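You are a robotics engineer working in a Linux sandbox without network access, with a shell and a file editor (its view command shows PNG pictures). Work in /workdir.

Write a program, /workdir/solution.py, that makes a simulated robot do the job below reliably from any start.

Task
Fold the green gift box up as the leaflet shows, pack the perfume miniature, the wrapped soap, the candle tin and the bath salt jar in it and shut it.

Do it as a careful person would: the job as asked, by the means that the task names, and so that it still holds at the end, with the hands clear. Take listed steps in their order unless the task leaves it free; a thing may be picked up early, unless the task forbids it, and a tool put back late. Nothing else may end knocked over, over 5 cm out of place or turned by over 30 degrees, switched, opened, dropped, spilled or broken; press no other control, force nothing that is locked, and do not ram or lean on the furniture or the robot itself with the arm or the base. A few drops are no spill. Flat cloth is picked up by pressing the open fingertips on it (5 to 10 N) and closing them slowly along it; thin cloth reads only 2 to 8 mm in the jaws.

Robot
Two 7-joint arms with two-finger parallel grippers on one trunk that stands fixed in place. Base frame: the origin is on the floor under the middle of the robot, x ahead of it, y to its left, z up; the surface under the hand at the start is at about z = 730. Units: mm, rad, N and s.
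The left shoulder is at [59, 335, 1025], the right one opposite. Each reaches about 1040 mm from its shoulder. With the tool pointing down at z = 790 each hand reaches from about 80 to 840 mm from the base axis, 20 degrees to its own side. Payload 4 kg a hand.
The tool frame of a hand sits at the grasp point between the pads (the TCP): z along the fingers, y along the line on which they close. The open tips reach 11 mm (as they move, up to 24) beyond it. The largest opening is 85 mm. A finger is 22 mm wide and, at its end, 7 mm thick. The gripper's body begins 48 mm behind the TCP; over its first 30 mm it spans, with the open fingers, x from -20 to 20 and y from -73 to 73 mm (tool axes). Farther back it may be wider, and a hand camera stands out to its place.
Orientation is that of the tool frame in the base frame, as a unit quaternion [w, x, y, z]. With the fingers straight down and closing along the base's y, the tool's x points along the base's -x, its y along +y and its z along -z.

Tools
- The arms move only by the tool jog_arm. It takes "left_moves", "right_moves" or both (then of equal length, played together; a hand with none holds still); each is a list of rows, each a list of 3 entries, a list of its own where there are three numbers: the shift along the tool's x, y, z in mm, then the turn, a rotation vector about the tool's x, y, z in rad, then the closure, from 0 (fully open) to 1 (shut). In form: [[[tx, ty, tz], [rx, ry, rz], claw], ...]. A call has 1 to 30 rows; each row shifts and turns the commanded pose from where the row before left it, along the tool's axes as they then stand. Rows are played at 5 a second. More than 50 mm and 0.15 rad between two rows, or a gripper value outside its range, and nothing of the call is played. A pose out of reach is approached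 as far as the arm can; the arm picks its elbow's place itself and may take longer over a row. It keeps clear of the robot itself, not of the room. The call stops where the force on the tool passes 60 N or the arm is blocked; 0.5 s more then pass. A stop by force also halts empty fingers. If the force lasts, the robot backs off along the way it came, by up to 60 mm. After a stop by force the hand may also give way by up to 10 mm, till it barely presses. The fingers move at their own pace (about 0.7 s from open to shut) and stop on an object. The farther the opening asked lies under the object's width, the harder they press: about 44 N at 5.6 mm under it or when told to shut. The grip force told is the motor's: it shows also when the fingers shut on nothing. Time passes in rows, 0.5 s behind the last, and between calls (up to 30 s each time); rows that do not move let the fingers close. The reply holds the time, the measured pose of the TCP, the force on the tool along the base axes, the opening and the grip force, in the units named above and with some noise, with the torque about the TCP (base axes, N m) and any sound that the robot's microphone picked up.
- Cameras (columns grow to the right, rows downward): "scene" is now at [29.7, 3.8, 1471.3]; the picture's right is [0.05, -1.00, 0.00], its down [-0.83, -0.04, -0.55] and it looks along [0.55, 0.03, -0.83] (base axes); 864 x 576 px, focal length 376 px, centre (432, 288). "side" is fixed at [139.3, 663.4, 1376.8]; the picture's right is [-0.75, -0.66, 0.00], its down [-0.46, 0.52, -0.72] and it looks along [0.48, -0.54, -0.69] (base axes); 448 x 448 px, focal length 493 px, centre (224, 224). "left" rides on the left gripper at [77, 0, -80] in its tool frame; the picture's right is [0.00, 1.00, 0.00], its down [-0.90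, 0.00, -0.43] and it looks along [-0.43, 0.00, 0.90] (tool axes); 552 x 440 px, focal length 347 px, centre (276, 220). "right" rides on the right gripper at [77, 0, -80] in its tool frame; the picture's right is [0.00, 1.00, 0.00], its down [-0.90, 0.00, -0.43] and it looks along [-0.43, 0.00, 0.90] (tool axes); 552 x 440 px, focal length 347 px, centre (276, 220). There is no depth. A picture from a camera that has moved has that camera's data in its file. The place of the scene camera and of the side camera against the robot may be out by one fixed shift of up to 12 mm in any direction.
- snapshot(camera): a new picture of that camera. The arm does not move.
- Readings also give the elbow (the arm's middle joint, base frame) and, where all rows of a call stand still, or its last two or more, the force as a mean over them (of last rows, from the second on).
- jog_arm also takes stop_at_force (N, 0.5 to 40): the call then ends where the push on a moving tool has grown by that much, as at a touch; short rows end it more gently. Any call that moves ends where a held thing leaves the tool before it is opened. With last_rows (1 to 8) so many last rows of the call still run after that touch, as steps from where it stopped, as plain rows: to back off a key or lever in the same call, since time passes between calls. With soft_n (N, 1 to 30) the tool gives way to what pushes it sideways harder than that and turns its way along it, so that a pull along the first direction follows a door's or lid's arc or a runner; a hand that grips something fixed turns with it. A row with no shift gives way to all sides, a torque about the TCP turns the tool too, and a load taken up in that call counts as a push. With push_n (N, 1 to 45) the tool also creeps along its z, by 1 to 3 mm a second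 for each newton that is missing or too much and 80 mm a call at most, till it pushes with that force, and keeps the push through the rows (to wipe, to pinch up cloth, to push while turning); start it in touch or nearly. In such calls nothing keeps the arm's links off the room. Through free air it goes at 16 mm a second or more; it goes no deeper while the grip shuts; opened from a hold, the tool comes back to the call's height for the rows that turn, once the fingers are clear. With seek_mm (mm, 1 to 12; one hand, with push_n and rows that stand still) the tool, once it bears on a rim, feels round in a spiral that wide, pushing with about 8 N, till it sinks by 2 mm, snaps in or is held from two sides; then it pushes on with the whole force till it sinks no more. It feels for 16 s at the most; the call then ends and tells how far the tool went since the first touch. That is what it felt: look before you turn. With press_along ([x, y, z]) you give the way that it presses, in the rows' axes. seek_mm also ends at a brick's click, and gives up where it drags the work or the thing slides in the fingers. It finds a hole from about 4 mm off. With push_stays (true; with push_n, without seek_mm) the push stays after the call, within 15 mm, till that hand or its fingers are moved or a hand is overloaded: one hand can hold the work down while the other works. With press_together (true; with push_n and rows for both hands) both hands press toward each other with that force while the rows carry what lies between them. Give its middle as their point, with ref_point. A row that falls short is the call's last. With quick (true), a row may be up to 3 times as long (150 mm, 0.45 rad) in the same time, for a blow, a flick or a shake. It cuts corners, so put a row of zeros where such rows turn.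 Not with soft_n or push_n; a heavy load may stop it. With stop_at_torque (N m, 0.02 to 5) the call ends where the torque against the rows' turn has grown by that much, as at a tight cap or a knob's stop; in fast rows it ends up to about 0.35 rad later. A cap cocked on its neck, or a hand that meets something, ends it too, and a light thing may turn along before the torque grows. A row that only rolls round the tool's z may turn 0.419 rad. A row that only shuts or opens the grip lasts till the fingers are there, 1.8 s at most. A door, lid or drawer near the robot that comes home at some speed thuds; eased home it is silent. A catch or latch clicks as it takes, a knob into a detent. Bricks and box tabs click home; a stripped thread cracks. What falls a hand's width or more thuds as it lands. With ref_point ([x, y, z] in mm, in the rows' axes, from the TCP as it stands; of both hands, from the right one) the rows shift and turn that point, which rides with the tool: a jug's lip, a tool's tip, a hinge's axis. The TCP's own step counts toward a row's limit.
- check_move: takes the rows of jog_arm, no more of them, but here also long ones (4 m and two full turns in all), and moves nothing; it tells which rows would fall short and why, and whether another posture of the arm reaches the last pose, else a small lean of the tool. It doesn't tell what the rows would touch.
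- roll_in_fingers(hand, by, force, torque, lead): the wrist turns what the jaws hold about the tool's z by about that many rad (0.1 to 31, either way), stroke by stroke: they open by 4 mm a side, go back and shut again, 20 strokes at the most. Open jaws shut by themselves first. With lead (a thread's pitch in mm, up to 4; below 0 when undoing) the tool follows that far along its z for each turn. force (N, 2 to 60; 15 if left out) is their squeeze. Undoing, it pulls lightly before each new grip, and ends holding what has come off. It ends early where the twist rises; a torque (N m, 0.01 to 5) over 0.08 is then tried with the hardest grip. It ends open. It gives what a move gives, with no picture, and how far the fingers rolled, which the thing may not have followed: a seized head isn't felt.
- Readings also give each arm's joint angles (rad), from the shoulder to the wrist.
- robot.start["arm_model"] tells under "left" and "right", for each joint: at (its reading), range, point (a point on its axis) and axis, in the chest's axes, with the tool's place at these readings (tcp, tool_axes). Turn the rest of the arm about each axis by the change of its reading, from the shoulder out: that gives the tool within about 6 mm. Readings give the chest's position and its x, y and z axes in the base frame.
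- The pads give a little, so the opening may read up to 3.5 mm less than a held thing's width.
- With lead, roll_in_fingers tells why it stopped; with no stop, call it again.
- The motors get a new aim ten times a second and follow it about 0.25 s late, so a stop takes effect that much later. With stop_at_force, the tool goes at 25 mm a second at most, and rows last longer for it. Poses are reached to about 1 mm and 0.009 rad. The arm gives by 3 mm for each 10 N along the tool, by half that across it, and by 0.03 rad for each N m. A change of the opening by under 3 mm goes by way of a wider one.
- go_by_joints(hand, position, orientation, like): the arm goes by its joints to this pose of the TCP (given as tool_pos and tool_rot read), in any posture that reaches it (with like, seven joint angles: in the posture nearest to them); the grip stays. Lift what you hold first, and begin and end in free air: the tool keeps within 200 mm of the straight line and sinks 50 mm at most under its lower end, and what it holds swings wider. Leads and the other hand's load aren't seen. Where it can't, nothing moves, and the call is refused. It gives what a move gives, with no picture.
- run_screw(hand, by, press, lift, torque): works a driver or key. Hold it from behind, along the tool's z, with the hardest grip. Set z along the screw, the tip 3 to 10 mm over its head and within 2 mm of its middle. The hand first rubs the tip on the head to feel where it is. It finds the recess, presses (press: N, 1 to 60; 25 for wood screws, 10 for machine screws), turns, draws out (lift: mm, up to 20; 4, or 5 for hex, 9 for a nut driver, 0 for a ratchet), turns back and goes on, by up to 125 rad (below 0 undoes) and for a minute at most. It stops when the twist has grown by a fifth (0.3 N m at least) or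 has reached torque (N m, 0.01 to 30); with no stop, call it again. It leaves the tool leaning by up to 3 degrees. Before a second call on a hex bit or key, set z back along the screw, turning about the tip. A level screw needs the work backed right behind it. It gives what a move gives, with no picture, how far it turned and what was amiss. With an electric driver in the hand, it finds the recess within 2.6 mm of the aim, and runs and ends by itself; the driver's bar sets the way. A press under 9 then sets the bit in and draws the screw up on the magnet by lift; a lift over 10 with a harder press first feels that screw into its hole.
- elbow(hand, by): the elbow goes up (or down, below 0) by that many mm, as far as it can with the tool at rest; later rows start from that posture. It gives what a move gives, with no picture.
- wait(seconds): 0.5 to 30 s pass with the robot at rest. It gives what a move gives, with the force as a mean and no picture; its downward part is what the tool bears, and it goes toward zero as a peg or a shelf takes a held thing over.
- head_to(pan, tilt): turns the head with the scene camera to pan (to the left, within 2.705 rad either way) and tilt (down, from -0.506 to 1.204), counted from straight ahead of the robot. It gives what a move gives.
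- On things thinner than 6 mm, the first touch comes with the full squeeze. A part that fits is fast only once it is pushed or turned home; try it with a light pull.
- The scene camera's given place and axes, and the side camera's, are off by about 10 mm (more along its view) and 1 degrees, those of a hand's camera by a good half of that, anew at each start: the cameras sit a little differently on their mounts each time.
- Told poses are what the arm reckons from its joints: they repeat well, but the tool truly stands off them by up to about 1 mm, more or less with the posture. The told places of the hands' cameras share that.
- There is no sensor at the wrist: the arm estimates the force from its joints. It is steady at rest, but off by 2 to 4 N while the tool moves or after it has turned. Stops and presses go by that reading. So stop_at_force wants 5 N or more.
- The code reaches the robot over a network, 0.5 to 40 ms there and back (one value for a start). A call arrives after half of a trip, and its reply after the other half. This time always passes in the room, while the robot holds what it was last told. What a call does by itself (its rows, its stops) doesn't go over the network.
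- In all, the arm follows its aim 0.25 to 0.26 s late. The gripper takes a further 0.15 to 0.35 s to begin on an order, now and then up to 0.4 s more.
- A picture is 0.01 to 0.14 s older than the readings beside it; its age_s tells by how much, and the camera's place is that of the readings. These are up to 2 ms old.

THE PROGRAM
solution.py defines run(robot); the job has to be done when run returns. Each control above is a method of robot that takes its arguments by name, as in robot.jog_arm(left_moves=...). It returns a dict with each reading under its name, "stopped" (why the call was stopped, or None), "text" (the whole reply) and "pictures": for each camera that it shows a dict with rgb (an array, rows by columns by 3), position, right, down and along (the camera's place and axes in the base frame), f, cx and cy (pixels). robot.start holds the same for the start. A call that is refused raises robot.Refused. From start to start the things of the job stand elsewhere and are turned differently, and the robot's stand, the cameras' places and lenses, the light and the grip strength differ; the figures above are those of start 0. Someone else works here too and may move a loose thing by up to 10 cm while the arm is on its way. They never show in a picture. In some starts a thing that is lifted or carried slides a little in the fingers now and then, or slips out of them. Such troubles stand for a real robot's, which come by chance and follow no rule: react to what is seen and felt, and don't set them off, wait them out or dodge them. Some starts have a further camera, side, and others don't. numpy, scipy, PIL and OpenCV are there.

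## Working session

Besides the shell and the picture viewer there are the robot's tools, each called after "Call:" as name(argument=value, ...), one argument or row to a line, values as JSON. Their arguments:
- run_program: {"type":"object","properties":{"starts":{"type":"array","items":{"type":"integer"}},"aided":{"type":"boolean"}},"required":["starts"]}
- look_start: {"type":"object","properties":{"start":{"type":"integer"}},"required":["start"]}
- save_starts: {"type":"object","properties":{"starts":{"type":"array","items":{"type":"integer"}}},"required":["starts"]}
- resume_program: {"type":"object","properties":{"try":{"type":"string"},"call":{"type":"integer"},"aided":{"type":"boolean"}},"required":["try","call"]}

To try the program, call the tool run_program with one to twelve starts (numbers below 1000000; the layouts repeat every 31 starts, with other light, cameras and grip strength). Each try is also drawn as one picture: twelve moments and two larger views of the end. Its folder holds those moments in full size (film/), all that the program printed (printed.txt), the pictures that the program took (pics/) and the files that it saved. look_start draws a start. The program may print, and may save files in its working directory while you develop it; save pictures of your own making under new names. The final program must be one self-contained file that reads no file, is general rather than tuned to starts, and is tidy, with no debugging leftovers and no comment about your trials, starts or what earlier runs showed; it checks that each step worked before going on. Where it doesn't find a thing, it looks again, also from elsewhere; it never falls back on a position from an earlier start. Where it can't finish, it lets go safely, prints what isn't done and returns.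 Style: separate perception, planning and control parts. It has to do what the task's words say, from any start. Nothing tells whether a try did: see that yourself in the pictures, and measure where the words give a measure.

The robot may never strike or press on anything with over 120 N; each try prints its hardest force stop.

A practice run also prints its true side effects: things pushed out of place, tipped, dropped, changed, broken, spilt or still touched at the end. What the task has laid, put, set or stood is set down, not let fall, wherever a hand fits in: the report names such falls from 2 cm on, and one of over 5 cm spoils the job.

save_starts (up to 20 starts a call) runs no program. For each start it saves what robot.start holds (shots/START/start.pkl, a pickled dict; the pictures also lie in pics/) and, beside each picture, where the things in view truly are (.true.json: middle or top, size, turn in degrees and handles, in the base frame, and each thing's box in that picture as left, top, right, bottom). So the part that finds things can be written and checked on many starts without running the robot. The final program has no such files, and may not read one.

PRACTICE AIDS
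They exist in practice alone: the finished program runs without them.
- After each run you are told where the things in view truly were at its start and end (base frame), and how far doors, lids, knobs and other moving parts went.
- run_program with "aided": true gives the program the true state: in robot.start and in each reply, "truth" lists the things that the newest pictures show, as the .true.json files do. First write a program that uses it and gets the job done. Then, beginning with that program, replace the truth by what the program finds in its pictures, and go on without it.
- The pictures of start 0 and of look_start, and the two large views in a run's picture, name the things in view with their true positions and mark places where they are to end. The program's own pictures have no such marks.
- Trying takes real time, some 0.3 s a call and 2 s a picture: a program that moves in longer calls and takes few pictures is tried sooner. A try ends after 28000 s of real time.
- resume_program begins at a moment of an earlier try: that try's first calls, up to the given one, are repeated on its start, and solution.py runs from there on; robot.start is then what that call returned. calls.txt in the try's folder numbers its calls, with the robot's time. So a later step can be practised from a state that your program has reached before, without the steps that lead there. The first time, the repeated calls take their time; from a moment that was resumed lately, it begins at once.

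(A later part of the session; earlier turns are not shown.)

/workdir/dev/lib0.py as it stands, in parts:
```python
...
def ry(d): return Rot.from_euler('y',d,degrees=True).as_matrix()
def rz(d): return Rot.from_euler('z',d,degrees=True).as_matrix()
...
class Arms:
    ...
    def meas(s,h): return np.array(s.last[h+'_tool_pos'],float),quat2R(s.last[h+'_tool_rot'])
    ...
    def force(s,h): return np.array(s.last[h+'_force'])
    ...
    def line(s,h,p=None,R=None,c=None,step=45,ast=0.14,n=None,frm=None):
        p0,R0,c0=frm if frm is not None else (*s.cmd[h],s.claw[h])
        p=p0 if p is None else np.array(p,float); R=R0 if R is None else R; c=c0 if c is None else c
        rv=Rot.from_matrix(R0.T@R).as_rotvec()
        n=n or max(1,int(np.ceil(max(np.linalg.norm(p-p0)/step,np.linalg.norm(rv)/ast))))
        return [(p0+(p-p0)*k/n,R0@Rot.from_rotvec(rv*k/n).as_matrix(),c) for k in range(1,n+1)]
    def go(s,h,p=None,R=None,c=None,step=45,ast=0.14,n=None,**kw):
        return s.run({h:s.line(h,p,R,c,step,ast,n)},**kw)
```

Call:
run_program(
  starts=[6],
  aided=true,
)

```text
start 6: the program ran to its end; ended at 16 s after 17 calls; force stops 0; side effects: none; picture: runs/003_start6/film.png
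truly, at the start (base frame, mm): green gift box middle [395.0, 207.0, 731.0], turned -26.0 degrees; perfume miniature middle [549.0, -75.0, 749.0], turned -37.0 degrees; green gift box inside top [396.0, 209.0, 733.0], turned -26.0 degrees; wrapped soap middle [616.0, -125.0, 749.0], turned -33.0 degrees; candle tin middle [489.0, -155.0, 750.0], turned -37.0 degrees; bath salt jar middle [557.0, -205.0, 751.0], turned -37.0 degrees; green gift box right back ear middle [540.0, 241.0, 731.0], turned to 0.0 degrees (shut 90.0, open 0.0); green gift box right side middle [499.0, 156.0, 731.0], turned to 0.0 degrees (shut 90.0, open 0.0); green gift box right lid wing middle [574.0, 329.0, 731.0], turned to 0.0 degrees (shut 90.0, open 0.0); green gift box back wall middle [437.0, 293.0, 731.0], turned to -0.0 degrees (shut 90.0, open 0.0); green gift box lid middle [477.0, 374.0, 731.0], turned to 0.0 degrees (shut 90.0, open 0.0); green gift box right front ear middle [456.0, 69.0, 731.0], turned to 0.0 degrees (shut 90.0, open 0.0); gift box leaflet middle [805.0, 280.0, 863.0], turned -92.0 degrees; green gift box front wall middle [352.0, 121.0, 731.0], turned to -0.0 degrees (shut 90.0, open 0.0); green gift box lid flap middle [516.0, 451.0, 731.0], turned to 0.0 degrees (shut 90.0, open 0.0); green gift box left back ear middle [334.0, 343.0, 731.0], turned to 0.0 degrees (shut 90.0, open 0.0)
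truly, at the end (base frame, mm): green gift box middle [395.0, 207.0, 731.0], turned -26.0 degrees; perfume miniature middle [549.0, -75.0, 749.0], turned -37.0 degrees; green gift box inside top [396.0, 209.0, 733.0], turned -26.0 degrees; wrapped soap middle [616.0, -125.0, 749.0], turned -33.0 degrees; candle tin middle [489.0, -155.0, 750.0], turned -37.0 degrees; bath salt jar middle [557.0, -205.0, 751.0], turned -37.0 degrees; green gift box left back ear middle [334.0, 343.0, 731.0], turned to 0.0 degrees (shut 90.0, open 0.0); green gift box back wall middle [437.0, 293.0, 731.0], turned to -0.0 degrees (shut 90.0, open 0.0); green gift box left lid wing middle [383.0, 423.0, 731.0], turned to 0.0 degrees (shut 90.0, open 0.0); green gift box left side middle [291.0, 258.0, 731.0], turned to 0.0 degrees (shut 90.0, open 0.0); green gift box lid middle [477.0, 374.0, 731.0], turned to 0.0 degrees (shut 90.0, open 0.0); green gift box lid flap middle [516.0, 451.0, 731.0], turned to 0.0 degrees (shut 90.0, open 0.0); green gift box right back ear middle [540.0, 241.0, 731.0], turned to 0.0 degrees (shut 90.0, open 0.0); green gift box left front ear middle [249.0, 171.0, 731.0], turned to 0.0 degrees (shut 90.0, open 0.0); green gift box right lid wing middle [574.0, 329.0, 731.0], turned to 0.0 degrees (shut 90.0, open 0.0); green gift box front wall middle [352.0, 121.0, 731.0], turned to -0.0 degrees (shut 90.0, open 0.0)
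truly, parts that move: green gift box right back ear turns from 90 (shut) to 0 (open) degrees: 0 at the start, 0 to 0 on the way, 0 at the end; green gift box right side turns from 90 (shut) to 0 (open) degrees: 0 at the start, 0 to 0 on the way, 0 at the end; green gift box right lid wing turns from 90 (shut) to 0 (open) degrees: 0 at the start, 0 to 0 on the way, 0 at the end; green gift box back wall turns from 90 (shut) to 0 (open) degrees: -0 at the start, -0 to -0 on the way, -0 at the end; green gift box lid turns from 90 (shut) to 0 (open) degrees: 0 at the start, 0 to 0 on the way, 0 at the end; green gift box right front ear turns from 90 (shut) to 0 (open) degrees: 0 at the start, 0 to 0 on the way, 0 at the end; green gift box front wall turns from 90 (shut) to 0 (open) degrees: -0 at the start, -0 to -0 on the way, -0 at the end; green gift box lid flap turns from 90 (shut) to 0 (open) degrees: 0 at the start, 0 to 0 on the way, 0 at the end
", "centre": [616.0, -125.0, 749.0], "size": [42.0, 62.0, 22.0], "yaw": -33.0, "tilt": 0, "foot_top_z": [738.0, 760.0]}, {"name": "candle tin", "centre": [489.0, -155.0, 750.0], "size": [47.0, 47.0, 25.0], "yaw": -37.0, "tilt": 0, "foot_top_z": [738.0, 763.0]}, {"name": "bath salt jar", "centre": [557.0, -205.0, 751.0], "size": [41.0, 41.0, 26.0], "yaw": -37.0, "tilt": 0, "foot_top_z": [738.0, 764.0]}, {"name": "green gift box left back ear", "centre": [334.0, 343.0, 731.0], "handles": [[348.0, 354.0, 731.0]], "moves": "turns", "axis": [0.9, -0.44, 0.0], "pivot": [323.0, 324.0, 731.0], "now": 0.0, "shut_open": [90.0, 0.0]}, {"name": "green gift box back wall", "centre": [437.0, 293.0, 731.0], "moves": "turns", "axis": [0.9, -0.44, 0.0], "pivot": [429.0, 276.0, 731.0], "now": -0.0, "shut_open": [90.0, 0.0]}, {"name": "green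 gift box left lid wing", "centre": [383.0, 423.0, 731.0], "handles": [[380.0, 434.0, 731.0]], "moves": "turns", "axis": [0.44, 0.9, 0.0], "pivot": [395.0, 415.0, 731.0], "now": 0.0, "shut_open": [90.0, 0.0]}, {"name": "green gift box left side", "centre": [291.0, 258.0, 731.0], "moves": "turns", "axis": [0.44, 0.9, 0.0], "pivot": [308.0, 250.0, 731.0], "now": 0.0, "shut_open": [90.0, 0.0]}, {"name": "green gift box lid", "centre": [477.0, 374.0, 731.0], "moves": "turns", "axis": [0.9, -0.44, 0.0], "pivot": [446.0, 310.0, 731.0], "now": 0.0, "shut_open": [90.0, 0.0]}, {"name": "green gift box lid flap", "centre": [516.0, 451.0, 731.0], "handles": [[519.0, 458.0, 731.0]], "moves": "turns", "axis": [0.9, -0.44, 0.0], "pivot": [509.0, 438.0, 731.0], "now": 0.0, "shut_open": [90.0, 0.0]}, {"name": "green gift box right back ear", "centre": [540.0, 241.0, 731.0], "handles": [[544.0, 257.0, 731.0]], "moves": "turns", "axis": [0.9, -0.44, 0.0], "pivot": [532.0, 221.0, 731.0], "now": 0.0, "shut_open": [90.0, 0.0]}, {"name": "green gift box left front ear", "centre": [249.0, 171.0, 731.0], "handles": [[248.0, 152.0, 731.0]], "moves": "turns", "axis": [-0.9, 0.44, 0.0], "pivot": [258.0, 193.0, 731.0], "now": 0.0, "shut_open": [90.0, 0.0]}, {"name": "green gift box right lid wing", "centre": [574.0, 329.0, 731.0], "handles": [[584.0, 333.0, 731.0]], "moves": "turns", "axis": [-0.44, -0.9, 0.0], "pivot": [560.0, 333.0, 731.0], "now": 0.0, "shut_open": [90.0, 0.0]}, {"name": "green gift box front wall", "centre": [352.0, 121.0, 731.0], "moves": "turns", "axis": [-0.9, 0.44, 0.0], "pivot": [361.0, 138.0, 731.0], "now": -0.0, "shut_open": [90.0, 0.0]}]
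```

```bash
cd /workdir; ls -R runs/003_start6 | head -80; cut -c1-1500 runs/003_start6/printed.txt | head -60; cat runs/003_start6/calls.txt | cut -c1-200
```

```text
runs/003_start6:
calls.txt
film
film.png
pics
printed.txt
solution.py

runs/003_start6/film:
00_0s.png
01_0s.png
02_7s.png
03_7s.png
04_7s.png
05_7s.png
06_13s.png
07_13s.png
08_13s.png
09_13s.png
10_16s.png
11_16s.png

runs/003_start6/pics:
000_left.json
000_left.png
000_right.json
000_right.png
000_scene.json
000_scene.png
000_side.json
000_side.png
003_left.json
003_left.png
005_left.json
005_left.png
008_left.json
008_left.png
010_left.json
010_left.png
012_left.json
012_left.png
015_left.json
015_left.png
017_left.json
017_left.png
019_left.json
019_left.png
/workdir/runs/003_start6 ['.link', 'solution.py', 'printed.txt', 'pics'] ['Refused', 'start']
1.7507665157318115 clock: 1.7
left_tool_pos: [532.6, 234.2, 984.8]
left_tool_rot: [0.001, 0.003, 1.0, 0.0]
left_force: [-0.3, 0.5, -1.2]
left_wrist_torque: [0.0, -0.02, -0.03]
left_grip_width: 85.1
left_grip_force: 0.0
left_joint angles: [-0.271, 0.581, -0.785, 1.442, 0.417, 1.288, 2.599]
left_elbow: [277.1, 396.9, 1379.1]
right_tool_pos: [449.3, -330.2, 1000.2]
right_tool_rot: [0.0, -0.001, 1.0, 0.001]
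right_force: [1.2, -0.2, -0.7]
right_wrist_torque: [-0.08, 0.3, -0.1]
right_grip_width: 85.1
right_grip_force: 0.1
right_joint angles: [-0.529, 0.314, -0.689, 1.717, 0.211, 1.187, 2.927]
right_elbow: [164.9, -399.8, 1425.9]
right joints allow a turn about the tool's z of: [6.283, -1.047]
chest position: [-0.0, 0.1, 1024.9]
chest axes: [[1.0, -0.0001, 0.0], [0.0001, 1.0, 0.0], [0.0, 0.0, 1.0]]
head pan, tilt: [0.112, 1.028] dict_keys(['stopped', 'text', 'clock', 'left_tool_pos', 'left_tool_rot', 'left_force', 'left_wrist_torque', 'left_grip_width', 'left_grip_force', 'left_joint angles', 'left_elbow', 'right_tool_pos', 'right_tool_rot', 'right_force', 'right_wrist_torque', 'right_grip_width', 'right_grip_force', 'right_joint angles', 'right_elbow', "right joints allow a turn about the tool's z of", 'chest position', 'chest axes', 'head pan, tilt', 'truth', 'pictures']) dict_keys([])
4.103190660476685 taken dict_keys(['stopped', 'text', 'taken', 'truth', 'pictures'])
6.0340330600738525 taken dict_keys(['stopped', 'text', 'taken', 'truth', 'pictures'])
8.977442979812622 taken dict_keys(['stopped', 'text', 'taken', 'truth', 'pictures'])
[{"name": "green gift box", "centre": [395.0, 207.0, 731.0], "size": [193.0, 153.0, 3.0], "yaw": -26.0, "tilt": 0, "foot_top_z": [730.0, 733.0]}, {"name": "perfume miniature", "centre": [549.0, -75.0, 749.0], "size": [40.0, 68.0, 22.0], "yaw": -37.0, "tilt": 0, "foot_top_z": [738.0, 760.0]}, {"name": "green gift box inside", "top": [396.0, 209.0, 733.0], "size": [166.0, 116.0], "yaw": -26.0}, {"name": "wrapped soap", "centre": [616.0, -125.0, 749.0], "size": [42.0, 62.0, 22.0], "yaw": -33.0, "tilt": 0, "foot_top_z": [738.0, 760.0]}, {"name": "candle tin", "centre": [489.0, -155.0, 750.0], "size": [47.0, 47.0, 25.0], "yaw": -37.0, "tilt": 0, "foot_top_z":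 [738.0, 763.0]}, {"name": "bath salt jar", "centre": [557.0, -205.0, 751.0], "size": [41.0, 41.0, 26.0], "yaw": -37.0, "tilt": 0, "foot_top_z": [738.0, 764.0]}, {"name": "green gift box left back ear", "centre": [334.0, 343.0, 731.0], "handles": [[348.0, 354.0, 731.0]], "moves": "turns", "axis": [0.9, -0.44, 0.0], "pivot": [323.0, 324.0, 731.0], "now": 0.0, "shut_open": [90.0, 0.0]}, {"name": "green gift box back wall", "centre": [437.0, 293.0, 731.0], "moves": "turns", "axis": [0.9, -0.44, 0.0], "pivot": [429.0, 276.0, 731.0], "now": -0.0, "shut_open": [90.0, 0.0]}, {"name": "green gift box left lid wing", "centre": [383.0, 423.0, 731.0], "handles": [[380.0, 434.0, 731.0]], "moves": "turns", "axis": [0.44, 0.9, 0.0], "pivot": [395.0, 415.0, 731.0], "now": 0.0, "shut_open": [90.0, 0.0]}, {"name": "green gift box left side", "
1 1.7 s jog_arm
2 3.2 s jog_arm
3 3.2 s snapshot
4 4.3 s jog_arm
5 4.3 s snapshot
6 6.6 s jog_arm
7 6.6 s snapshot
8 9.5 s jog_arm
9 9.5 s snapshot
10 11.2 s jog_arm
11 11.2 s snapshot
12 13.1 s jog_arm
13 13.1 s snapshot
14 14.2 s jog_arm
15 14.2 s snapshot
16 15.9 s jog_arm
17 15.9 s snapshot
```

View /workdir/runs/003_start6/pics/003_left.png

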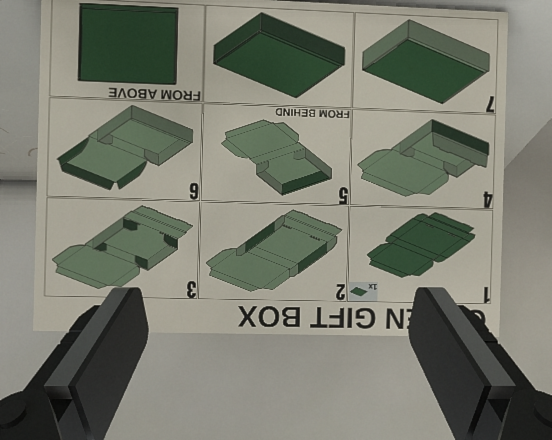

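```bash
cd /workdir; cat > dev/mont.py <<'E'
import sys,glob
from PIL import Image, ImageDraw
def mont(fs,out='v/m.png',cols=3,w=552,rot=0):
    ims=[Image.open(f).convert('RGB') for f in fs]
    ims=[i.rotate(rot) if rot else i for i in ims]
    ims=[i.resize((w,int(i.height*w/i.width)),Image.LANCZOS) for i in ims]
    h=max(i.height for i in ims); rows=(len(ims)+cols-1)//cols
    W=Image.new('RGB',(w*cols,h*rows))
    for k,(i,f) in enumerate(zip(ims,fs)):
        ImageDraw.Draw(i).text((3,3),f.split('/')[-1],fill=(255,255,0)); W.paste(i,((k%cols)*w,(k//cols)*h))
    W.save(out)
if __name__=='__main__':
    mont(sys.argv[3:],cols=int(sys.argv[1]),w=int(sys.argv[2]))
E
python3 -c "
import sys; sys.path.insert(0,'dev')
from mont import *
mont(['runs/003_start6/pics/%03d_left.png'%i for i in (5,8,10,12,15,17)],cols=2,w=760,rot=180)"
```

```text
(no output)
```

View /workdir/v/m.png

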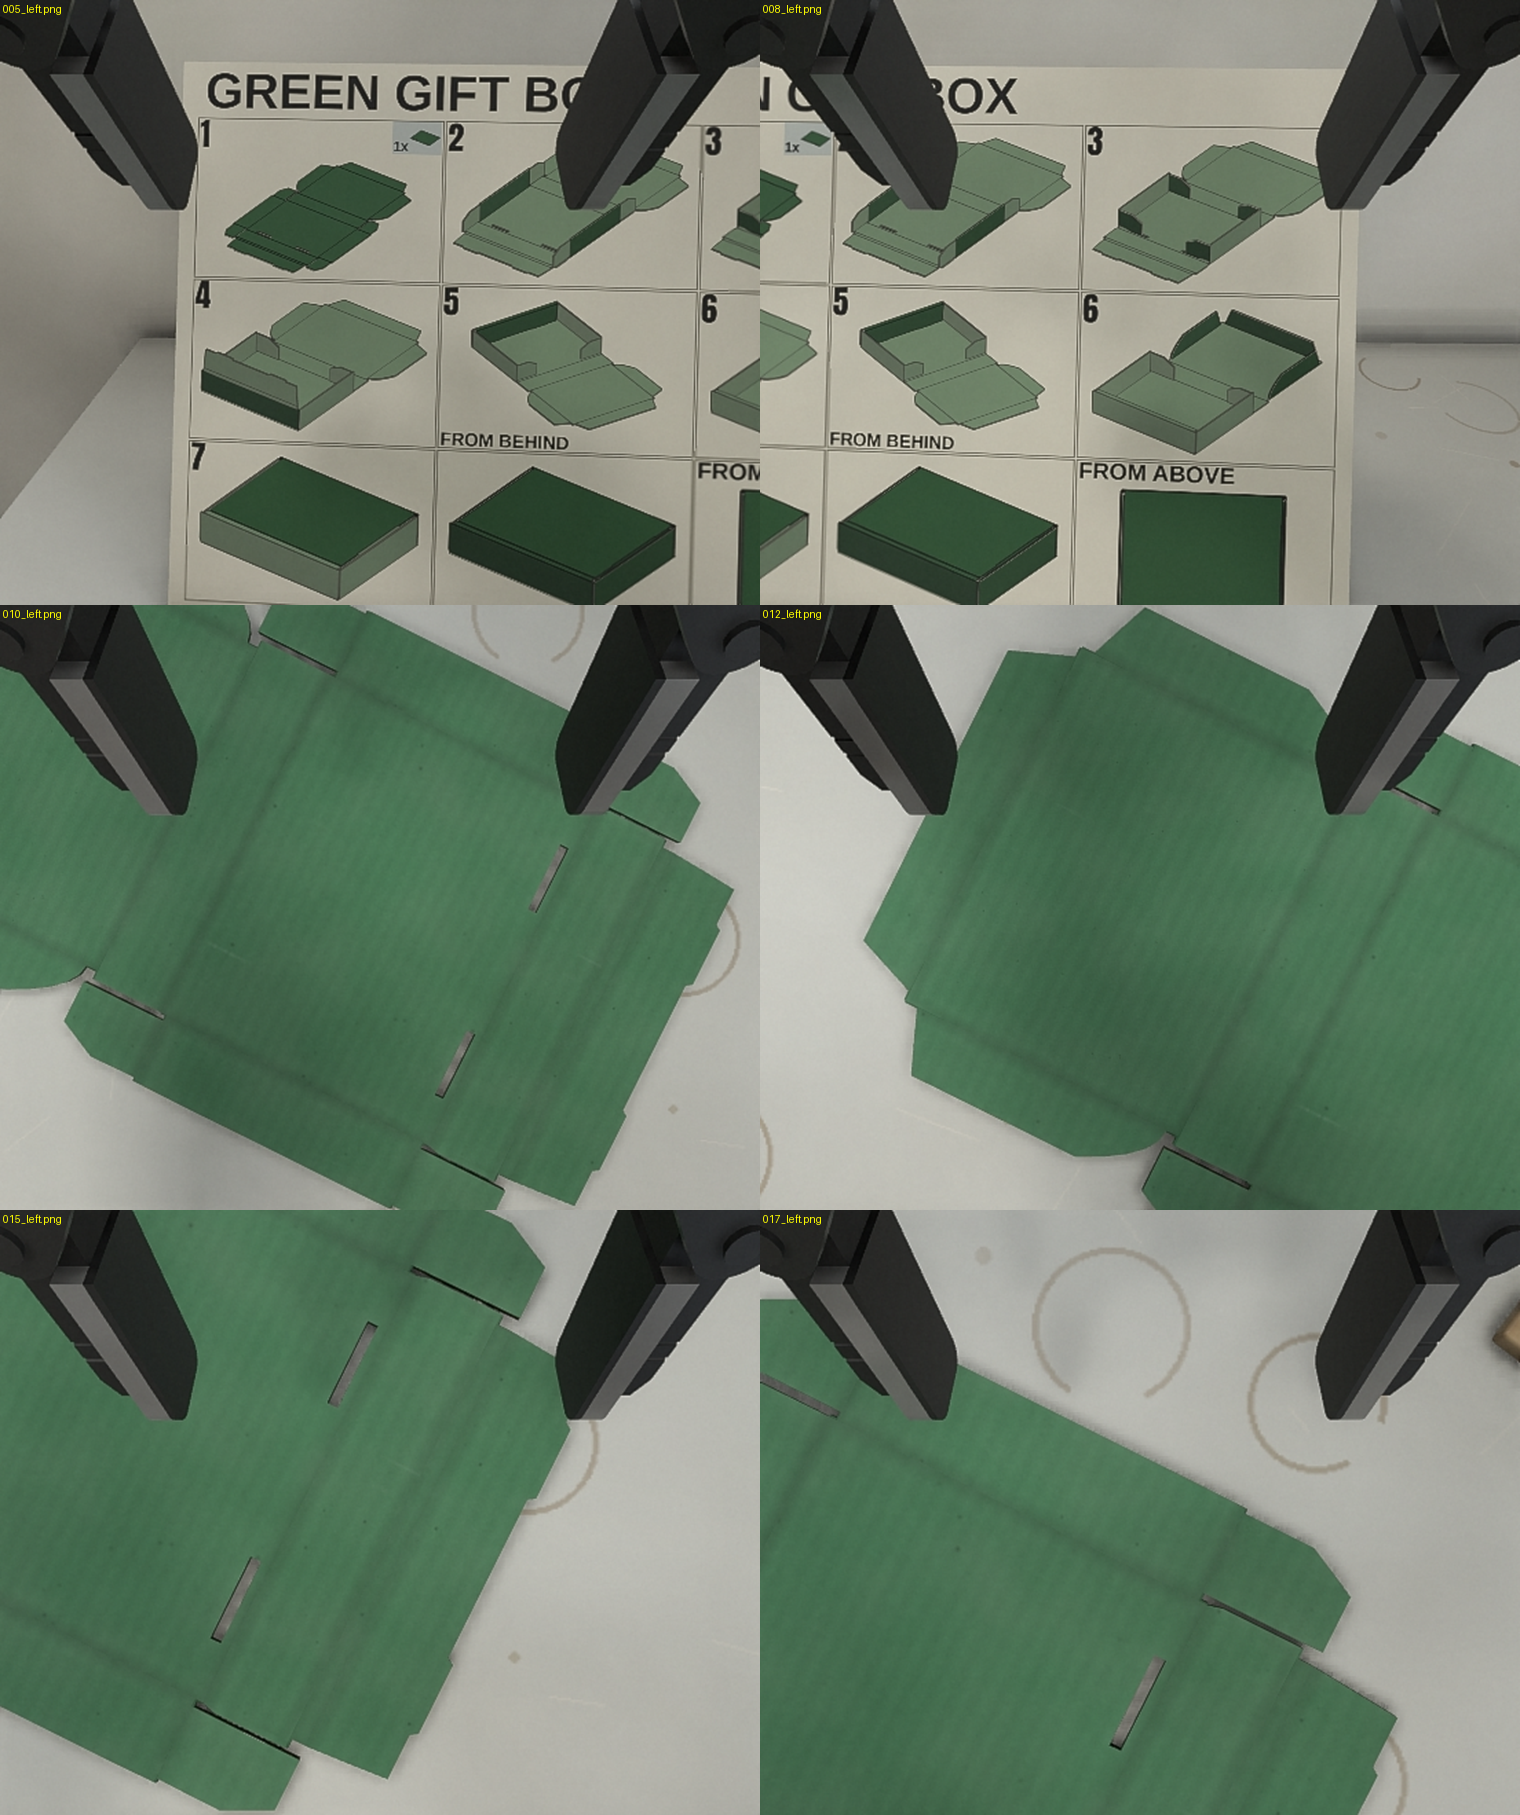

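```bash
cd /workdir; cat > dev/rect.py <<'E'
import json,numpy as np,cv2
def load(f):
    c=json.load(open(f.replace('.png','.json'))); c['rgb']=cv2.imread(f)[:,:,::-1].copy(); return c
def proj(c,P):
    d=P-np.array(c['position']); z=d@np.array(c['along'])
    return np.stack([c['cx']+c['f']*(d@np.array(c['right']))/z,c['cy']+c['f']*(d@np.array(c['down']))/z],-1)
def rect(c,cx,cy,yaw,z,xr,yr,s):
    xs=np.arange(xr[0],xr[1],1/s); ys=np.arange(yr[1],yr[0],-1/s); X,Y=np.meshgrid(xs,ys); a=np.radians(yaw)
    P=np.stack([cx+X*np.cos(a)-Y*np.sin(a),cy+X*np.sin(a)+Y*np.cos(a),np.full_like(X,z)],-1)
    uv=proj(c,P).astype(np.float32)-0.5
    return cv2.remap(c['rgb'],uv[...,0],uv[...,1],cv2.INTER_CUBIC)
def grid(im,xr,yr,s,d=20):
    for x in range(int(np.ceil(xr[0]/d))*d,xr[1],d):
        u=int((x-xr[0])*s); cv2.line(im,(u,0),(u,8),(255,255,0),1); cv2.putText(im,str(x),(u-10,20),0,0.35,(255,255,0))
    for y in range(int(np.ceil(yr[0]/d))*d,yr[1],d):
        v=int((yr[1]-y)*s); cv2.line(im,(0,v),(8,v),(255,255,0),1); cv2.putText(im,str(y),(10,v+4),0,0.35,(255,255,0))
    return im
E
python3 - <<'E'
import sys; sys.path.insert(0,'dev')
from rect import *
xr=(-160,160);s=2.5
a=grid(rect(load('runs/003_start6/pics/010_left.png'),395,207,-26,733,xr,(-180,140),s),xr,(-180,140),s)
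b=grid(rect(load('runs/003_start6/pics/012_left.png'),395,207,-26,733,xr,(0,320),s),xr,(0,320),s)
cv2.imwrite('v/a.png',np.hstack([a,b])[:,:,::-1])
E
```

```text
(no output)
```

View /workdir/v/a.png

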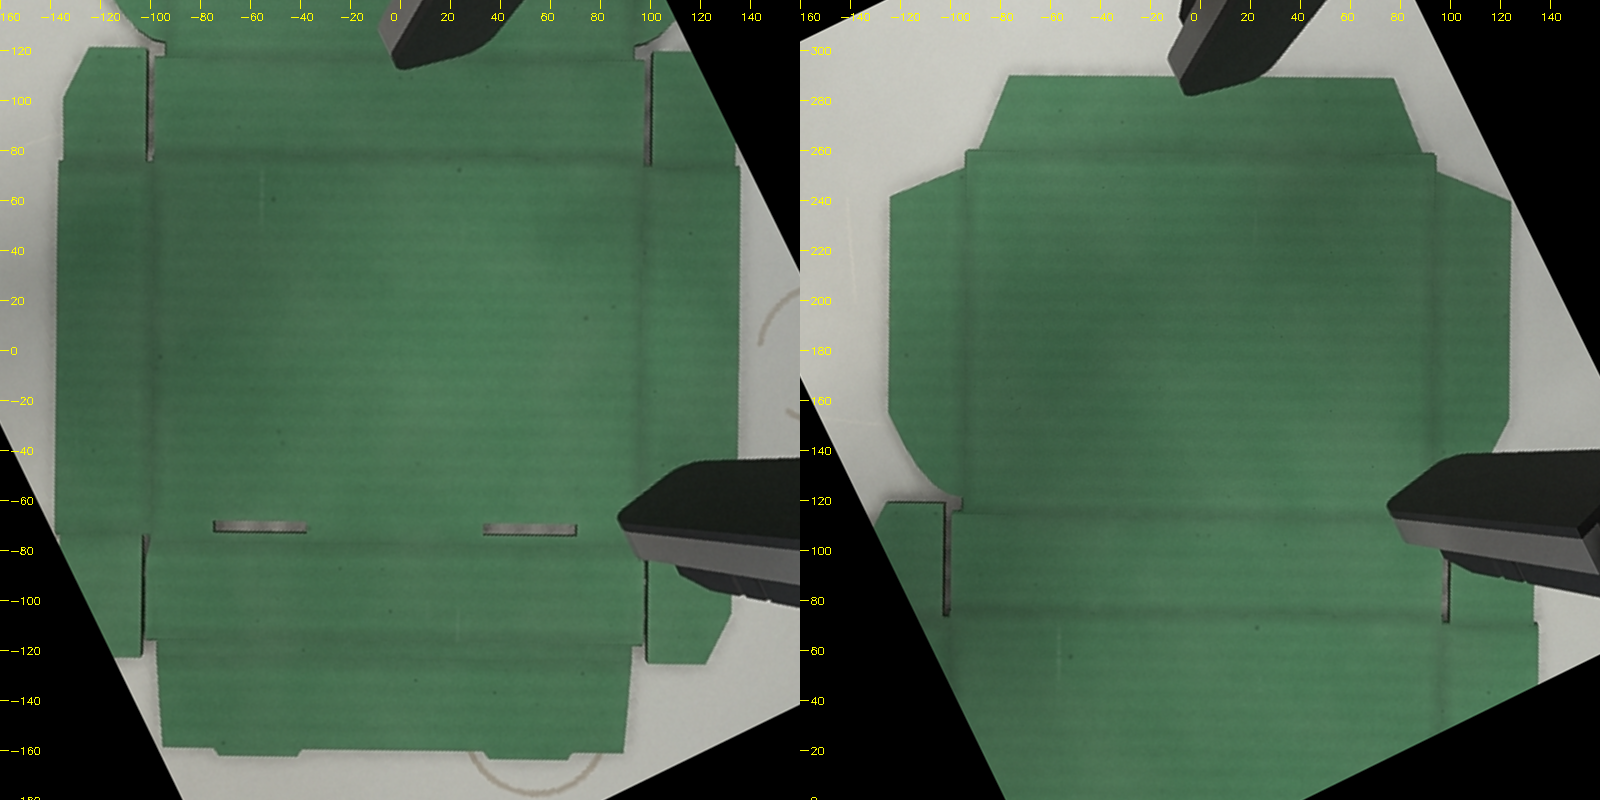

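```bash
cd /workdir; cat >> dev/lib0.py <<'E'
def truth(A): return {t['name'].replace('green gift box ',''):t for t in A.last['truth']}
def boxpose(A):
    b=truth(A)['green gift box']; return np.array([b['centre'][0],b['centre'][1],730.]),rz(b['yaw'])
ORD=['left side','right side','left front ear','right front ear','left back ear','right back ear','front wall','wall top','inner wall','back wall','lid','left lid wing','right lid wing','lid flap']
SH=['Ls','Rs','Lfe','Rfe','Lbe','Rbe','FW','WT','IW','BW','Lid','Lw','Rw','Fl']
def state(A,tag='',B=None):
    T=truth(A); b=T.get('green gift box')
    s='%-10s t=%.1f '%(tag,A.last['clock'])+(f"box {b['centre']} {b['yaw']} tilt {b['tilt']} " if b else '')+' '.join(f"{k}={T[n]['now']:.0f}" for k,n in zip(SH,ORD) if n in T and abs(T[n]['now'])>0.5)
    for h in('left','right'):
        p,R=A.meas(h); F=A.force(h)
        if B is not None: p=B[1].T@(p+R[:,2]*24-B[0]); F=B[1].T@F
        s+=f" | {h[0]} {p} F{F} w{A.last[h+'_grip_width']}"
    print(s, [l for l in A.last['text'].split('\n') if 'sound' in l or 'hear' in l or 'click' in l] or '')
def tool(zdir,ydir):
    z=np.array(zdir,float); z/=np.linalg.norm(z); y=np.array(ydir,float); y-=z*(y@z); y/=np.linalg.norm(y); return np.c_[np.cross(y,z),y,z]
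E
cat > dev/e2.py <<'E'
def run(robot):
    A=Arms(robot)
    A.run({'left':A.line('left',[450,420,1050],c=1),'right':A.line('right',[450,-330,1050],c=1)})
    robot.snapshot(camera='scene'); A.last=robot.wait(seconds=0.5)
    B=boxpose(A); print(list(truth(A))); W=lambda *v:B[0]+B[1]@np.array(v,float)
    # right holds, left lifts the left side (x<0 is base +y)
    RR=B[1]@ry(20)@tool([0,0,-1],[-1,0,0]); RL=B[1]@tool([0,0,-1],[-1,0,0])
    A.run({'left':A.line('left',W(-150,0,60),RL),'right':A.line('right',W(30,0,60),RR)})
    state(A,'above',B)
    A.go('right',W(30,0,15),stop_at_force=8); state(A,'touch',B); print(A.last['text'])
    A.go('right',n=3); state(A,'still',B)
    A.go('right',A.cmd['right'][0]-[0,0,2]); state(A,'2 down',B)
    A.go('right',n=3); state(A,'still',B)
    A.go('right',n=3); state(A,'still',B)
    A.go('left',W(-150,0,27)); state(A,'l',B)
    for k in range(10):
        A.go('left',A.cmd['left'][0]-[0,0,0.7]); state(A,'l %.1f'%(A.cmd['left'][0][2]-754),B)
        if A.force('left')[2]>4: break
    A.go('left',A.cmd['left'][0]+[0,0,1.5]); state(A,'l',B)
    z0=A.cmd['left'][0][2]-730
    for x in (-144,-143,-142,-141,-140,-139.5):
        A.go('left',W(x,0,z0)); state(A,'in %.1f'%x,B)
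    for a in (3,6,10,15,20,30,45):
        r=139.5-7-96.5; a=np.radians(a)
        A.go('left',W(-96.5-7-r*np.cos(a),0,z0+r*np.sin(a)*0.8),step=2); state(A,'arc',B)
    robot.snapshot(camera='side');robot.snapshot(camera='left')
E
cat dev/lib0.py dev/e2.py > solution.py; python3 -c "import mujoco; print(mujoco.__version__)"
```

```text
3.10.0
```

Call:
run_program(
  starts=[9],
  aided=true,
)

```text
start 9: the program ran to its end; ended at 33 s after 36 calls; force stops 0; side effects: coffret is still touched; picture: runs/004_start9/film.png
truly, at the start (base frame, mm): green gift box middle [568.0, 151.0, 731.0], turned -90.0 degrees; perfume miniature middle [378.0, -243.0, 749.0], turned 75.0 degrees; green gift box inside top [570.0, 151.0, 733.0], turned -90.0 degrees; wrapped soap middle [400.0, -162.0, 749.0], turned 79.0 degrees; candle tin middle [474.0, -270.0, 750.0], turned 75.0 degrees; bath salt jar middle [496.0, -189.0, 751.0], turned 75.0 degrees; green gift box front wall middle [473.0, 151.0, 731.0], turned to -0.0 degrees (shut 90.0, open 0.0); green gift box wall top middle [450.0, 151.0, 731.0], turned to -0.0 degrees (shut 90.0, open 0.0); goods board middle [435.0, -215.0, 734.0], turned 75.0 degrees; green gift box left front ear middle [472.0, 266.0, 731.0], turned to -0.0 degrees (shut 90.0, open 0.0); green gift box inner wall middle [428.0, 151.0, 731.0], turned to 0.0 degrees (shut 90.0, open 0.0); green gift box left side middle [569.0, 267.0, 731.0], turned to 0.0 degrees (shut 90.0, open 0.0); green gift box right front ear middle [472.0, 36.0, 731.0], turned to 0.0 degrees (shut 90.0, open 0.0); green gift box back wall middle [664.0, 151.0, 731.0], turned to -0.0 degrees (shut 90.0, open 0.0); green gift box right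 side middle [568.0, 35.0, 731.0], turned to 0.0 degrees (shut 90.0, open 0.0); green gift box left back ear middle [664.0, 266.0, 731.0], turned to 0.0 degrees (shut 90.0, open 0.0)
truly, at the end (base frame, mm): green gift box middle [568.0, 151.0, 731.0], turned -90.0 degrees; perfume miniature middle [378.0, -243.0, 749.0], turned 75.0 degrees; green gift box inside top [570.0, 151.0, 733.0], turned -90.0 degrees; wrapped soap middle [400.0, -162.0, 749.0], turned 79.0 degrees; candle tin middle [474.0, -270.0, 750.0], turned 75.0 degrees; bath salt jar middle [496.0, -189.0, 751.0], turned 75.0 degrees; green gift box left side middle [568.0, 267.0, 732.0], turned to 0.8 degrees (shut 90.0, open 0.0); green gift box right side middle [569.0, 35.0, 731.0], turned to 0.0 degrees (shut 90.0, open 0.0); green gift box front wall middle [473.0, 151.0, 731.0], turned to 0.0 degrees (shut 90.0, open 0.0); green gift box left back ear middle [663.0, 267.0, 732.0], turned to 0.0 degrees (shut 90.0, open 0.0); green gift box back wall middle [664.0, 151.0, 731.0], turned to 0.0 degrees (shut 90.0, open 0.0); green gift box left front ear middle [471.0, 266.0, 732.0], turned to -0.0 degrees (shut 90.0, open 0.0); green gift box wall top middle [450.0, 151.0, 732.0], turned to -0.0 degrees (shut 90.0, open 0.0); green gift box right front ear middle [472.0, 35.0, 732.0], turned to 0.0 degrees (shut 90.0, open 0.0); green gift box right back ear middle [664.0, 36.0, 731.0], turned to 0.0 degrees (shut 90.0, open 0.0); green gift box inner wall middle [428.0, 151.0, 732.0], turned to -0.0 degrees (shut 90.0, open 0.0)
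truly, parts that move: green gift box front wall turns from 90 (shut) to 0 (open) degrees: -0 at the start, -0 to -0 on the way, 0 at the end; green gift box wall top turns from 90 (shut) to 0 (open) degrees: -0 at the start, -0 to -0 on the way, -0 at the end; green gift box left front ear turns from 90 (shut) to 0 (open) degrees: -0 at the start, -0 to -0 on the way, -0 at the end; green gift box inner wall turns from 90 (shut) to 0 (open) degrees: 0 at the start, 0 to 0 on the way, -0 at the end; green gift box left side turns from 90 (shut) to 0 (open) degrees: 0 at the start, 0 to 2.1 on the way, 0.8 at the end; green gift box right front ear turns from 90 (shut) to 0 (open) degrees: 0 at the start, 0 to 0 on the way, 0 at the end; green gift box back wall turns from 90 (shut) to 0 (open) degrees: -0 at the start, -0 to -0 on the way, 0 at the end; green gift box right side turns from 90 (shut) to 0 (open) degrees: 0 at the start, 0 to 0 on the way, 0 at the end
1  5.6] F[ 2.1 -0.5  5.7] w0.0 
l -3.3     t=20.8 box [569.0, 151.0, 731.0] -90.0 tilt 0  | l [-149.4    0.2   -0.1] F[-1.5 -0.8  3.9] w0.0 | r [21.7  0.1  5.6] F[ 2.1 -0.5  5.7] w0.0 
l -4.0     t=21.6 box [569.0, 151.0, 731.0] -90.0 tilt 0  | l [-149.4    0.2   -0.1] F[-1.4 -1.5  5.8] w0.0 | r [21.7  0.1  5.6] F[ 2.1 -0.4  5.6] w0.0 
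l          t=22.3 box [569.0, 151.0, 731.0] -90.0 tilt 0  | l [-149.4    0.2   -0.1] F[-1.4 -0.7  3.9] w0.0 | r [21.7  0.1  5.6] F[ 2.2 -0.6  5.8] w0.0 
in -144.0  t=23.0 box [569.0, 151.0, 731.0] -90.0 tilt 0  | l [-146.1    1.1   -0.3] F[-3.8  0.8  4. ] w0.0 | r [21.7  0.1  5.6] F[ 2.4 -0.7  5.6] w0.0 
in -143.0  t=23.7 box [569.0, 151.0, 731.0] -90.0 tilt 0  | l [-145.1    1.    -0.1] F[-3.9  1.   3.9] w0.0 | r [21.7  0.1  5.6] F[ 2.5 -0.6  5.7] w0.0 
in -142.0  t=24.4 box [569.0, 151.0, 731.0] -90.0 tilt 0  | l [-144.     1.2   -0.1] F[-3.9  0.5  3.8] w0.0 | r [21.7  0.1  5.6] F[ 2.4 -0.5  5.8] w0.0 
in -141.0  t=25.1 box [569.0, 151.0, 731.0] -90.0 tilt 0  | l [-143.     1.2   -0.1] F[-4.   0.5  4.2] w0.0 | r [21.7  0.1  5.6] F[ 2.5 -0.2  5.7] w0.0 
in -140.0  t=25.8 box [569.0, 151.0, 731.0] -90.0 tilt 0  | l [-141.6    1.5   -0.2] F[-4.5  0.5  3.9] w0.0 | r [21.7  0.1  5.6] F[ 2.3 -0.2  5.7] w0.0 
in -139.5  t=26.6 box [569.0, 151.0, 731.0] -90.0 tilt 0  | l [-141.     0.9   -0.1] F[-4.7  1.4  3.5] w0.0 | r [21.7  0.1  5.6] F[ 2.4 -0.3  5.6] w0.0 
arc        t=27.3 box [569.0, 151.0, 731.0] -90.0 tilt 0  | l [-140.8    0.9    0. ] F[-4.1  1.2  0.5] w0.0 | r [21.7  0.1  5.6] F[ 2.4 -0.2  5.9] w0.0 
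arc        t=28.0 box [569.0, 151.0, 731.0] -90.0 tilt 0  | l [-140.6    0.5    0.1] F[-4.2  1.3 -0.3] w0.0 | r [21.9  0.   5.6] F[ 2.4 -0.6  5.9] w0.0 
arc        t=28.9 box [568.0, 151.0, 731.0] -90.0 tilt 0 Ls=2 | l [-140.2    0.     1.3] F[-4.1  1.5 -1. ] w0.0 | r [22.1 -0.2  5.5] F[ 2.7 -0.7  6.7] w0.0 
arc        t=29.8 box [568.0, 151.0, 731.0] -90.0 tilt 0 Ls=1 | l [-137.7    0.4    5.1] F[-0.5  1.3  1.1] w0.0 | r [22.1 -0.2  5.5] F[ 2.6 -0.6  6.6] w0.0 
arc        t=30.7 box [568.0, 151.0, 731.0] -90.0 tilt 0 Ls=1 | l [-137.1    0.2    7.4] F[-0.7  1.1  0.2] w0.0 | r [22.1 -0.2  5.5] F[ 2.5 -0.7  6.7] w0.0 
arc        t=31.8 box [568.0, 151.0, 731.0] -90.0 tilt 0 Ls=1 | l [-134.7    0.7   12.9] F[ 0.2  1.1 -1.2] w0.0 | r [22.1 -0.2  5.5] F[ 2.5 -0.9  6.6] w0.0 
arc        t=33.3 box [568.0, 151.0, 731.0] -90.0 tilt 0 Ls=1 | l [-129.2    0.3   17.9] F[-0.4  0.9 -0.8] w0.0 | r [22.  -0.2  5.5] F[ 2.5 -1.2  6.6] w0.0
```

```bash
cd /workdir; cut -c1-260 runs/004_start9/printed.txt | grep -v -e '^chest' -e elbow -e joint | head -36; python3 dev/mont.py 3 600 $(ls runs/004_start9/pics/*.png | tail -3)
```

```text
['green gift box', 'perfume miniature', 'inside', 'wrapped soap', 'candle tin', 'bath salt jar', 'goods board', 'left front ear', 'left side', 'left back ear', 'wall top', 'inner wall', 'front wall']
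above      t=6.6 box [568.0, 151.0, 731.0] -90.0 tilt 0  | l [-149.7    0.7   36.6] F[1.2 0.5 1.8] w0.0 | r [22.4  0.7 39.3] F[-1.7  2.  -2.2] w0.0 
STOPPED stopped in row 1 (right hand): the force on the tool changed by as much as was asked; the commanded pose now lies on the row's line, as far along as the tool got
touch      t=8.9 box [569.0, 151.0, 731.0] -90.0 tilt 0  | l [-149.7    0.6   36.7] F[ 1.6 -0.   1.6] w0.0 | r [21.9  0.1  5.9] F[ 2.2 -0.2  3.1] w0.0 
clock: 8.9
left_tool_pos: [568.7, 300.7, 790.7]
left_tool_rot: [-0.002, 0.002, 1.0, -0.001]
left_force: [0.0, -1.6, 1.6]
left_wrist_torque: [0.14, -0.03, 0.13]
left_grip_width: 0.0
left_grip_force: 24.0
right_tool_pos: [568.1, 120.9, 758.4]
right_tool_rot: [0.0, -0.002, 0.985, 0.174]
right_force: [-0.2, -2.2, 3.1]
right_wrist_torque: [0.13, 0.1, 0.01]
right_grip_width: 0.0
right_grip_force: 17.9
head pan, tilt: [-0.12, 1.005]
stopped in row 1 (right hand): the force on the tool changed by as much as was asked; the commanded pose now lies on the row's line, as far along as the tool got
still      t=10.8 box [569.0, 151.0, 731.0] -90.0 tilt 0  | l [-149.7    0.6   36.7] F[ 1.9 -0.3  1.8] w0.0 | r [21.8  0.1  5.9] F[ 1.6 -0.8  3.5] w0.0 
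2 down     t=11.5 box [569.0, 151.0, 731.0] -90.0 tilt 0  | l [-149.7    0.6   36.7] F[ 1.7 -0.2  1.6] w0.0 | r [21.8  0.1  5.6] F[ 2.2 -0.6  5.9] w0.0 
still      t=12.6 box [569.0, 151.0, 731.0] -90.0 tilt 0  | l [-149.7    0.6   36.7] F[1.8 0.1 1.5] w0.0 | r [21.8  0.1  5.6] F[ 2.3 -0.6  5.9] w0.0 
still      t=13.7 box [569.0, 151.0, 731.0] -90.0 tilt 0  | l [-149.7    0.6   36.7] F[ 2.  -0.   1.4] w0.0 | r [21.7  0.1  5.6] F[ 2.4 -0.4  5.9] w0.0 
l          t=14.4 box [569.0, 151.0, 731.0] -90.0 tilt 0  | l [-149.3    0.2    3.8] F[ 0.6  1.4 -0.1] w0.0 | r [21.8  0.1  5.6] F[ 2.5 -0.5  6.3] w0.0 
l 2.3      t=15.1 box [569.0, 151.0, 731.0] -90.0 tilt 0  | l [-149.5    0.1    2.8] F[0.5 1.5 0.1] w0.0 | r [21.7  0.1  5.6] F[ 2.3 -0.3  6.1] w0.0 
l 1.6      t=15.8 box [569.0, 151.0, 731.0] -90.0 tilt 0  | l [-149.4    0.1    2.1] F[-0.4  1.   0.2] w0.0 | r [21.7  0.1  5.6] F[ 2.2 -0.3  6. ] w0.0 
l 0.9      t=16.6 box [569.0, 151.0, 731.0] -90.0 tilt 0  | l [-149.3    0.     2. ] F[-0.3  1.4  0.1] w0.0 | r [21.7  0.1  5.6] F[ 2.2 -0.4  6.1] w0.0 
l 0.2      t=17.3 box [569.0, 151.0, 731.0] -90.0 tilt 0  | l [-149.     0.2    1. ] F[-0.5  0.6  0.1] w0.0 | r [21.7  0.1  5.6] F[ 2.3 -0.3  6.1] w0.0 
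l -0.5     t=18.0 box [569.0, 151.0, 731.0] -90.0 tilt 0  | l [-149.7    0.2    0. ] F[-0.8  0.5 -0.4] w0.0 | r [21.7  0.1  5.6] F[ 2.2 -0.5  6.3] w0.0 
l -1.2     t=18.7 box [569.0, 151.0, 731.0] -90.0 tilt 0  | l [-149.4    0.2    0. ] F[-1.   0.5 -0.2] w0.0 | r [21.7  0.1  5.6] F[ 2.3 -0.6  6.1] w0.0 
l -1.9     t=19.4 box [569.0, 151.0, 731.0] -90.0 tilt 0  | l [-149.4    0.2   -0.1] F[-1.4 -0.1  1.7] w0.0 | r [21.7  0.1  5.6] F[ 2.  -0.6  6.1] w0.0 
l -2.6     t=20.1 box [569.0, 151.0, 731.0] -90.0 tilt 0  | l [-149.4    0.2   -0.1] F[-1.3 -0.8  4. ] w0.0 | r [21.7  0.1  5.6] F[ 2.1 -0.5  5.7] w0.0 
l -3.3     t=20.8 box [569.0, 151.0, 731.0] -90.0 tilt 0  | l [-149.4    0.2   -0.1] F[-1.5 -0.8  3.9] w0.0 | r [21.7  0.1  5.6] F[ 2.1 -0.5  5.7] w0.0 
l -4.0     t=21.6 box [569.0, 151.0, 731.0] -90.0 tilt 0  | l [-149.4    0.2   -0.1] F[-1.4 -1.5  5.8] w0.0 | r [21.7  0.1  5.6] F[ 2.1 -0.4  5.6] w0.0 
l          t=22.3 box [569.0, 151.0, 731.0] -90.0 tilt 0  | l [-149.4    0.2   -0.1] F[-1.4 -0.7  3.9] w0.0 | r [21.7  0.1  5.6] F[ 2.2 -0.6  5.8] w0.0 
in -144.0  t=23.0 box [569.0, 151.0, 731.0] -90.0 tilt 0  | l [-146.1    1.1   -0.3] F[-3.8  0.8  4. ] w0.0 | r [21.7  0.1  5.6] F[ 2.4 -0.7  5.6] w0.0 
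```

View /workdir/runs/004_start9/film.png

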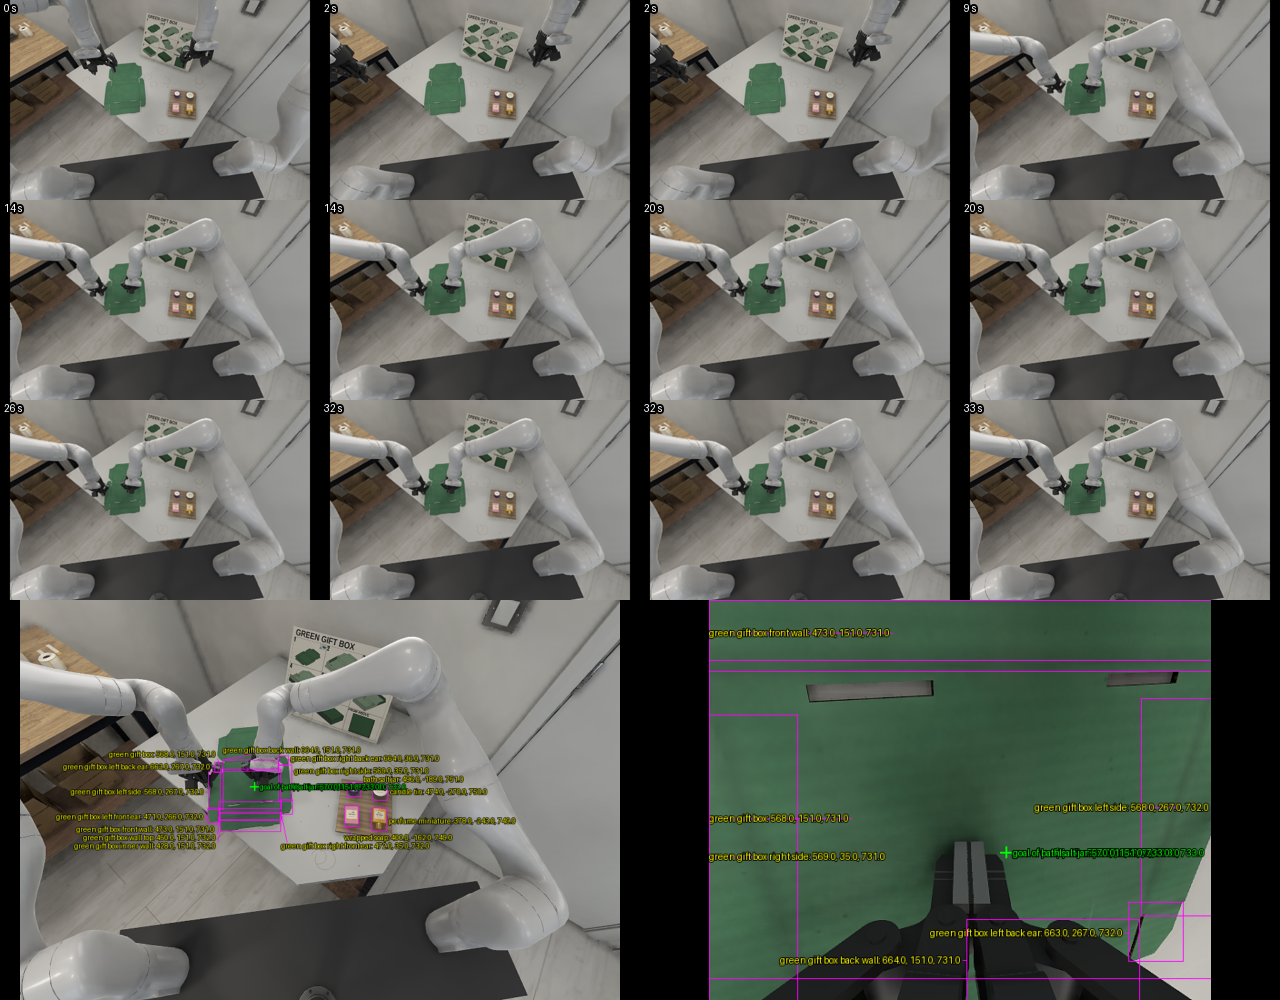

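```bash
cd /workdir; python3 - <<'E'
import sys; sys.path.insert(0,'dev')
from rect import *
ims=[]
for s in range(31):
    c=load(f'shots/{s}/pics/000_scene.png')
    xr=(-650,750);yr=(50,1150);k=0.22
    a=rect(c,0,0,-90,730,(-750,650),yr,k)
    for y in range(-600,800,200): cv2.line(a,(int((750-y)*k),0),(int((750-y)*k),999),(255,255,0) if y==0 else (120,120,255),1) if y in(0,) else None
    for x in (300,500,700): cv2.line(a,(0,int((1150-x)*k)),(6,int((1150-x)*k)),(255,255,0),1)
    cv2.putText(a,str(s),(3,14),0,0.5,(255,0,0),2); ims.append(a)
ims+= [ims[0]*0]*5
cv2.imwrite('v/a.png',np.vstack([np.hstack(ims[i*6:i*6+6]) for i in range(6)])[:,:,::-1])
E
```

```text
(no output)
```

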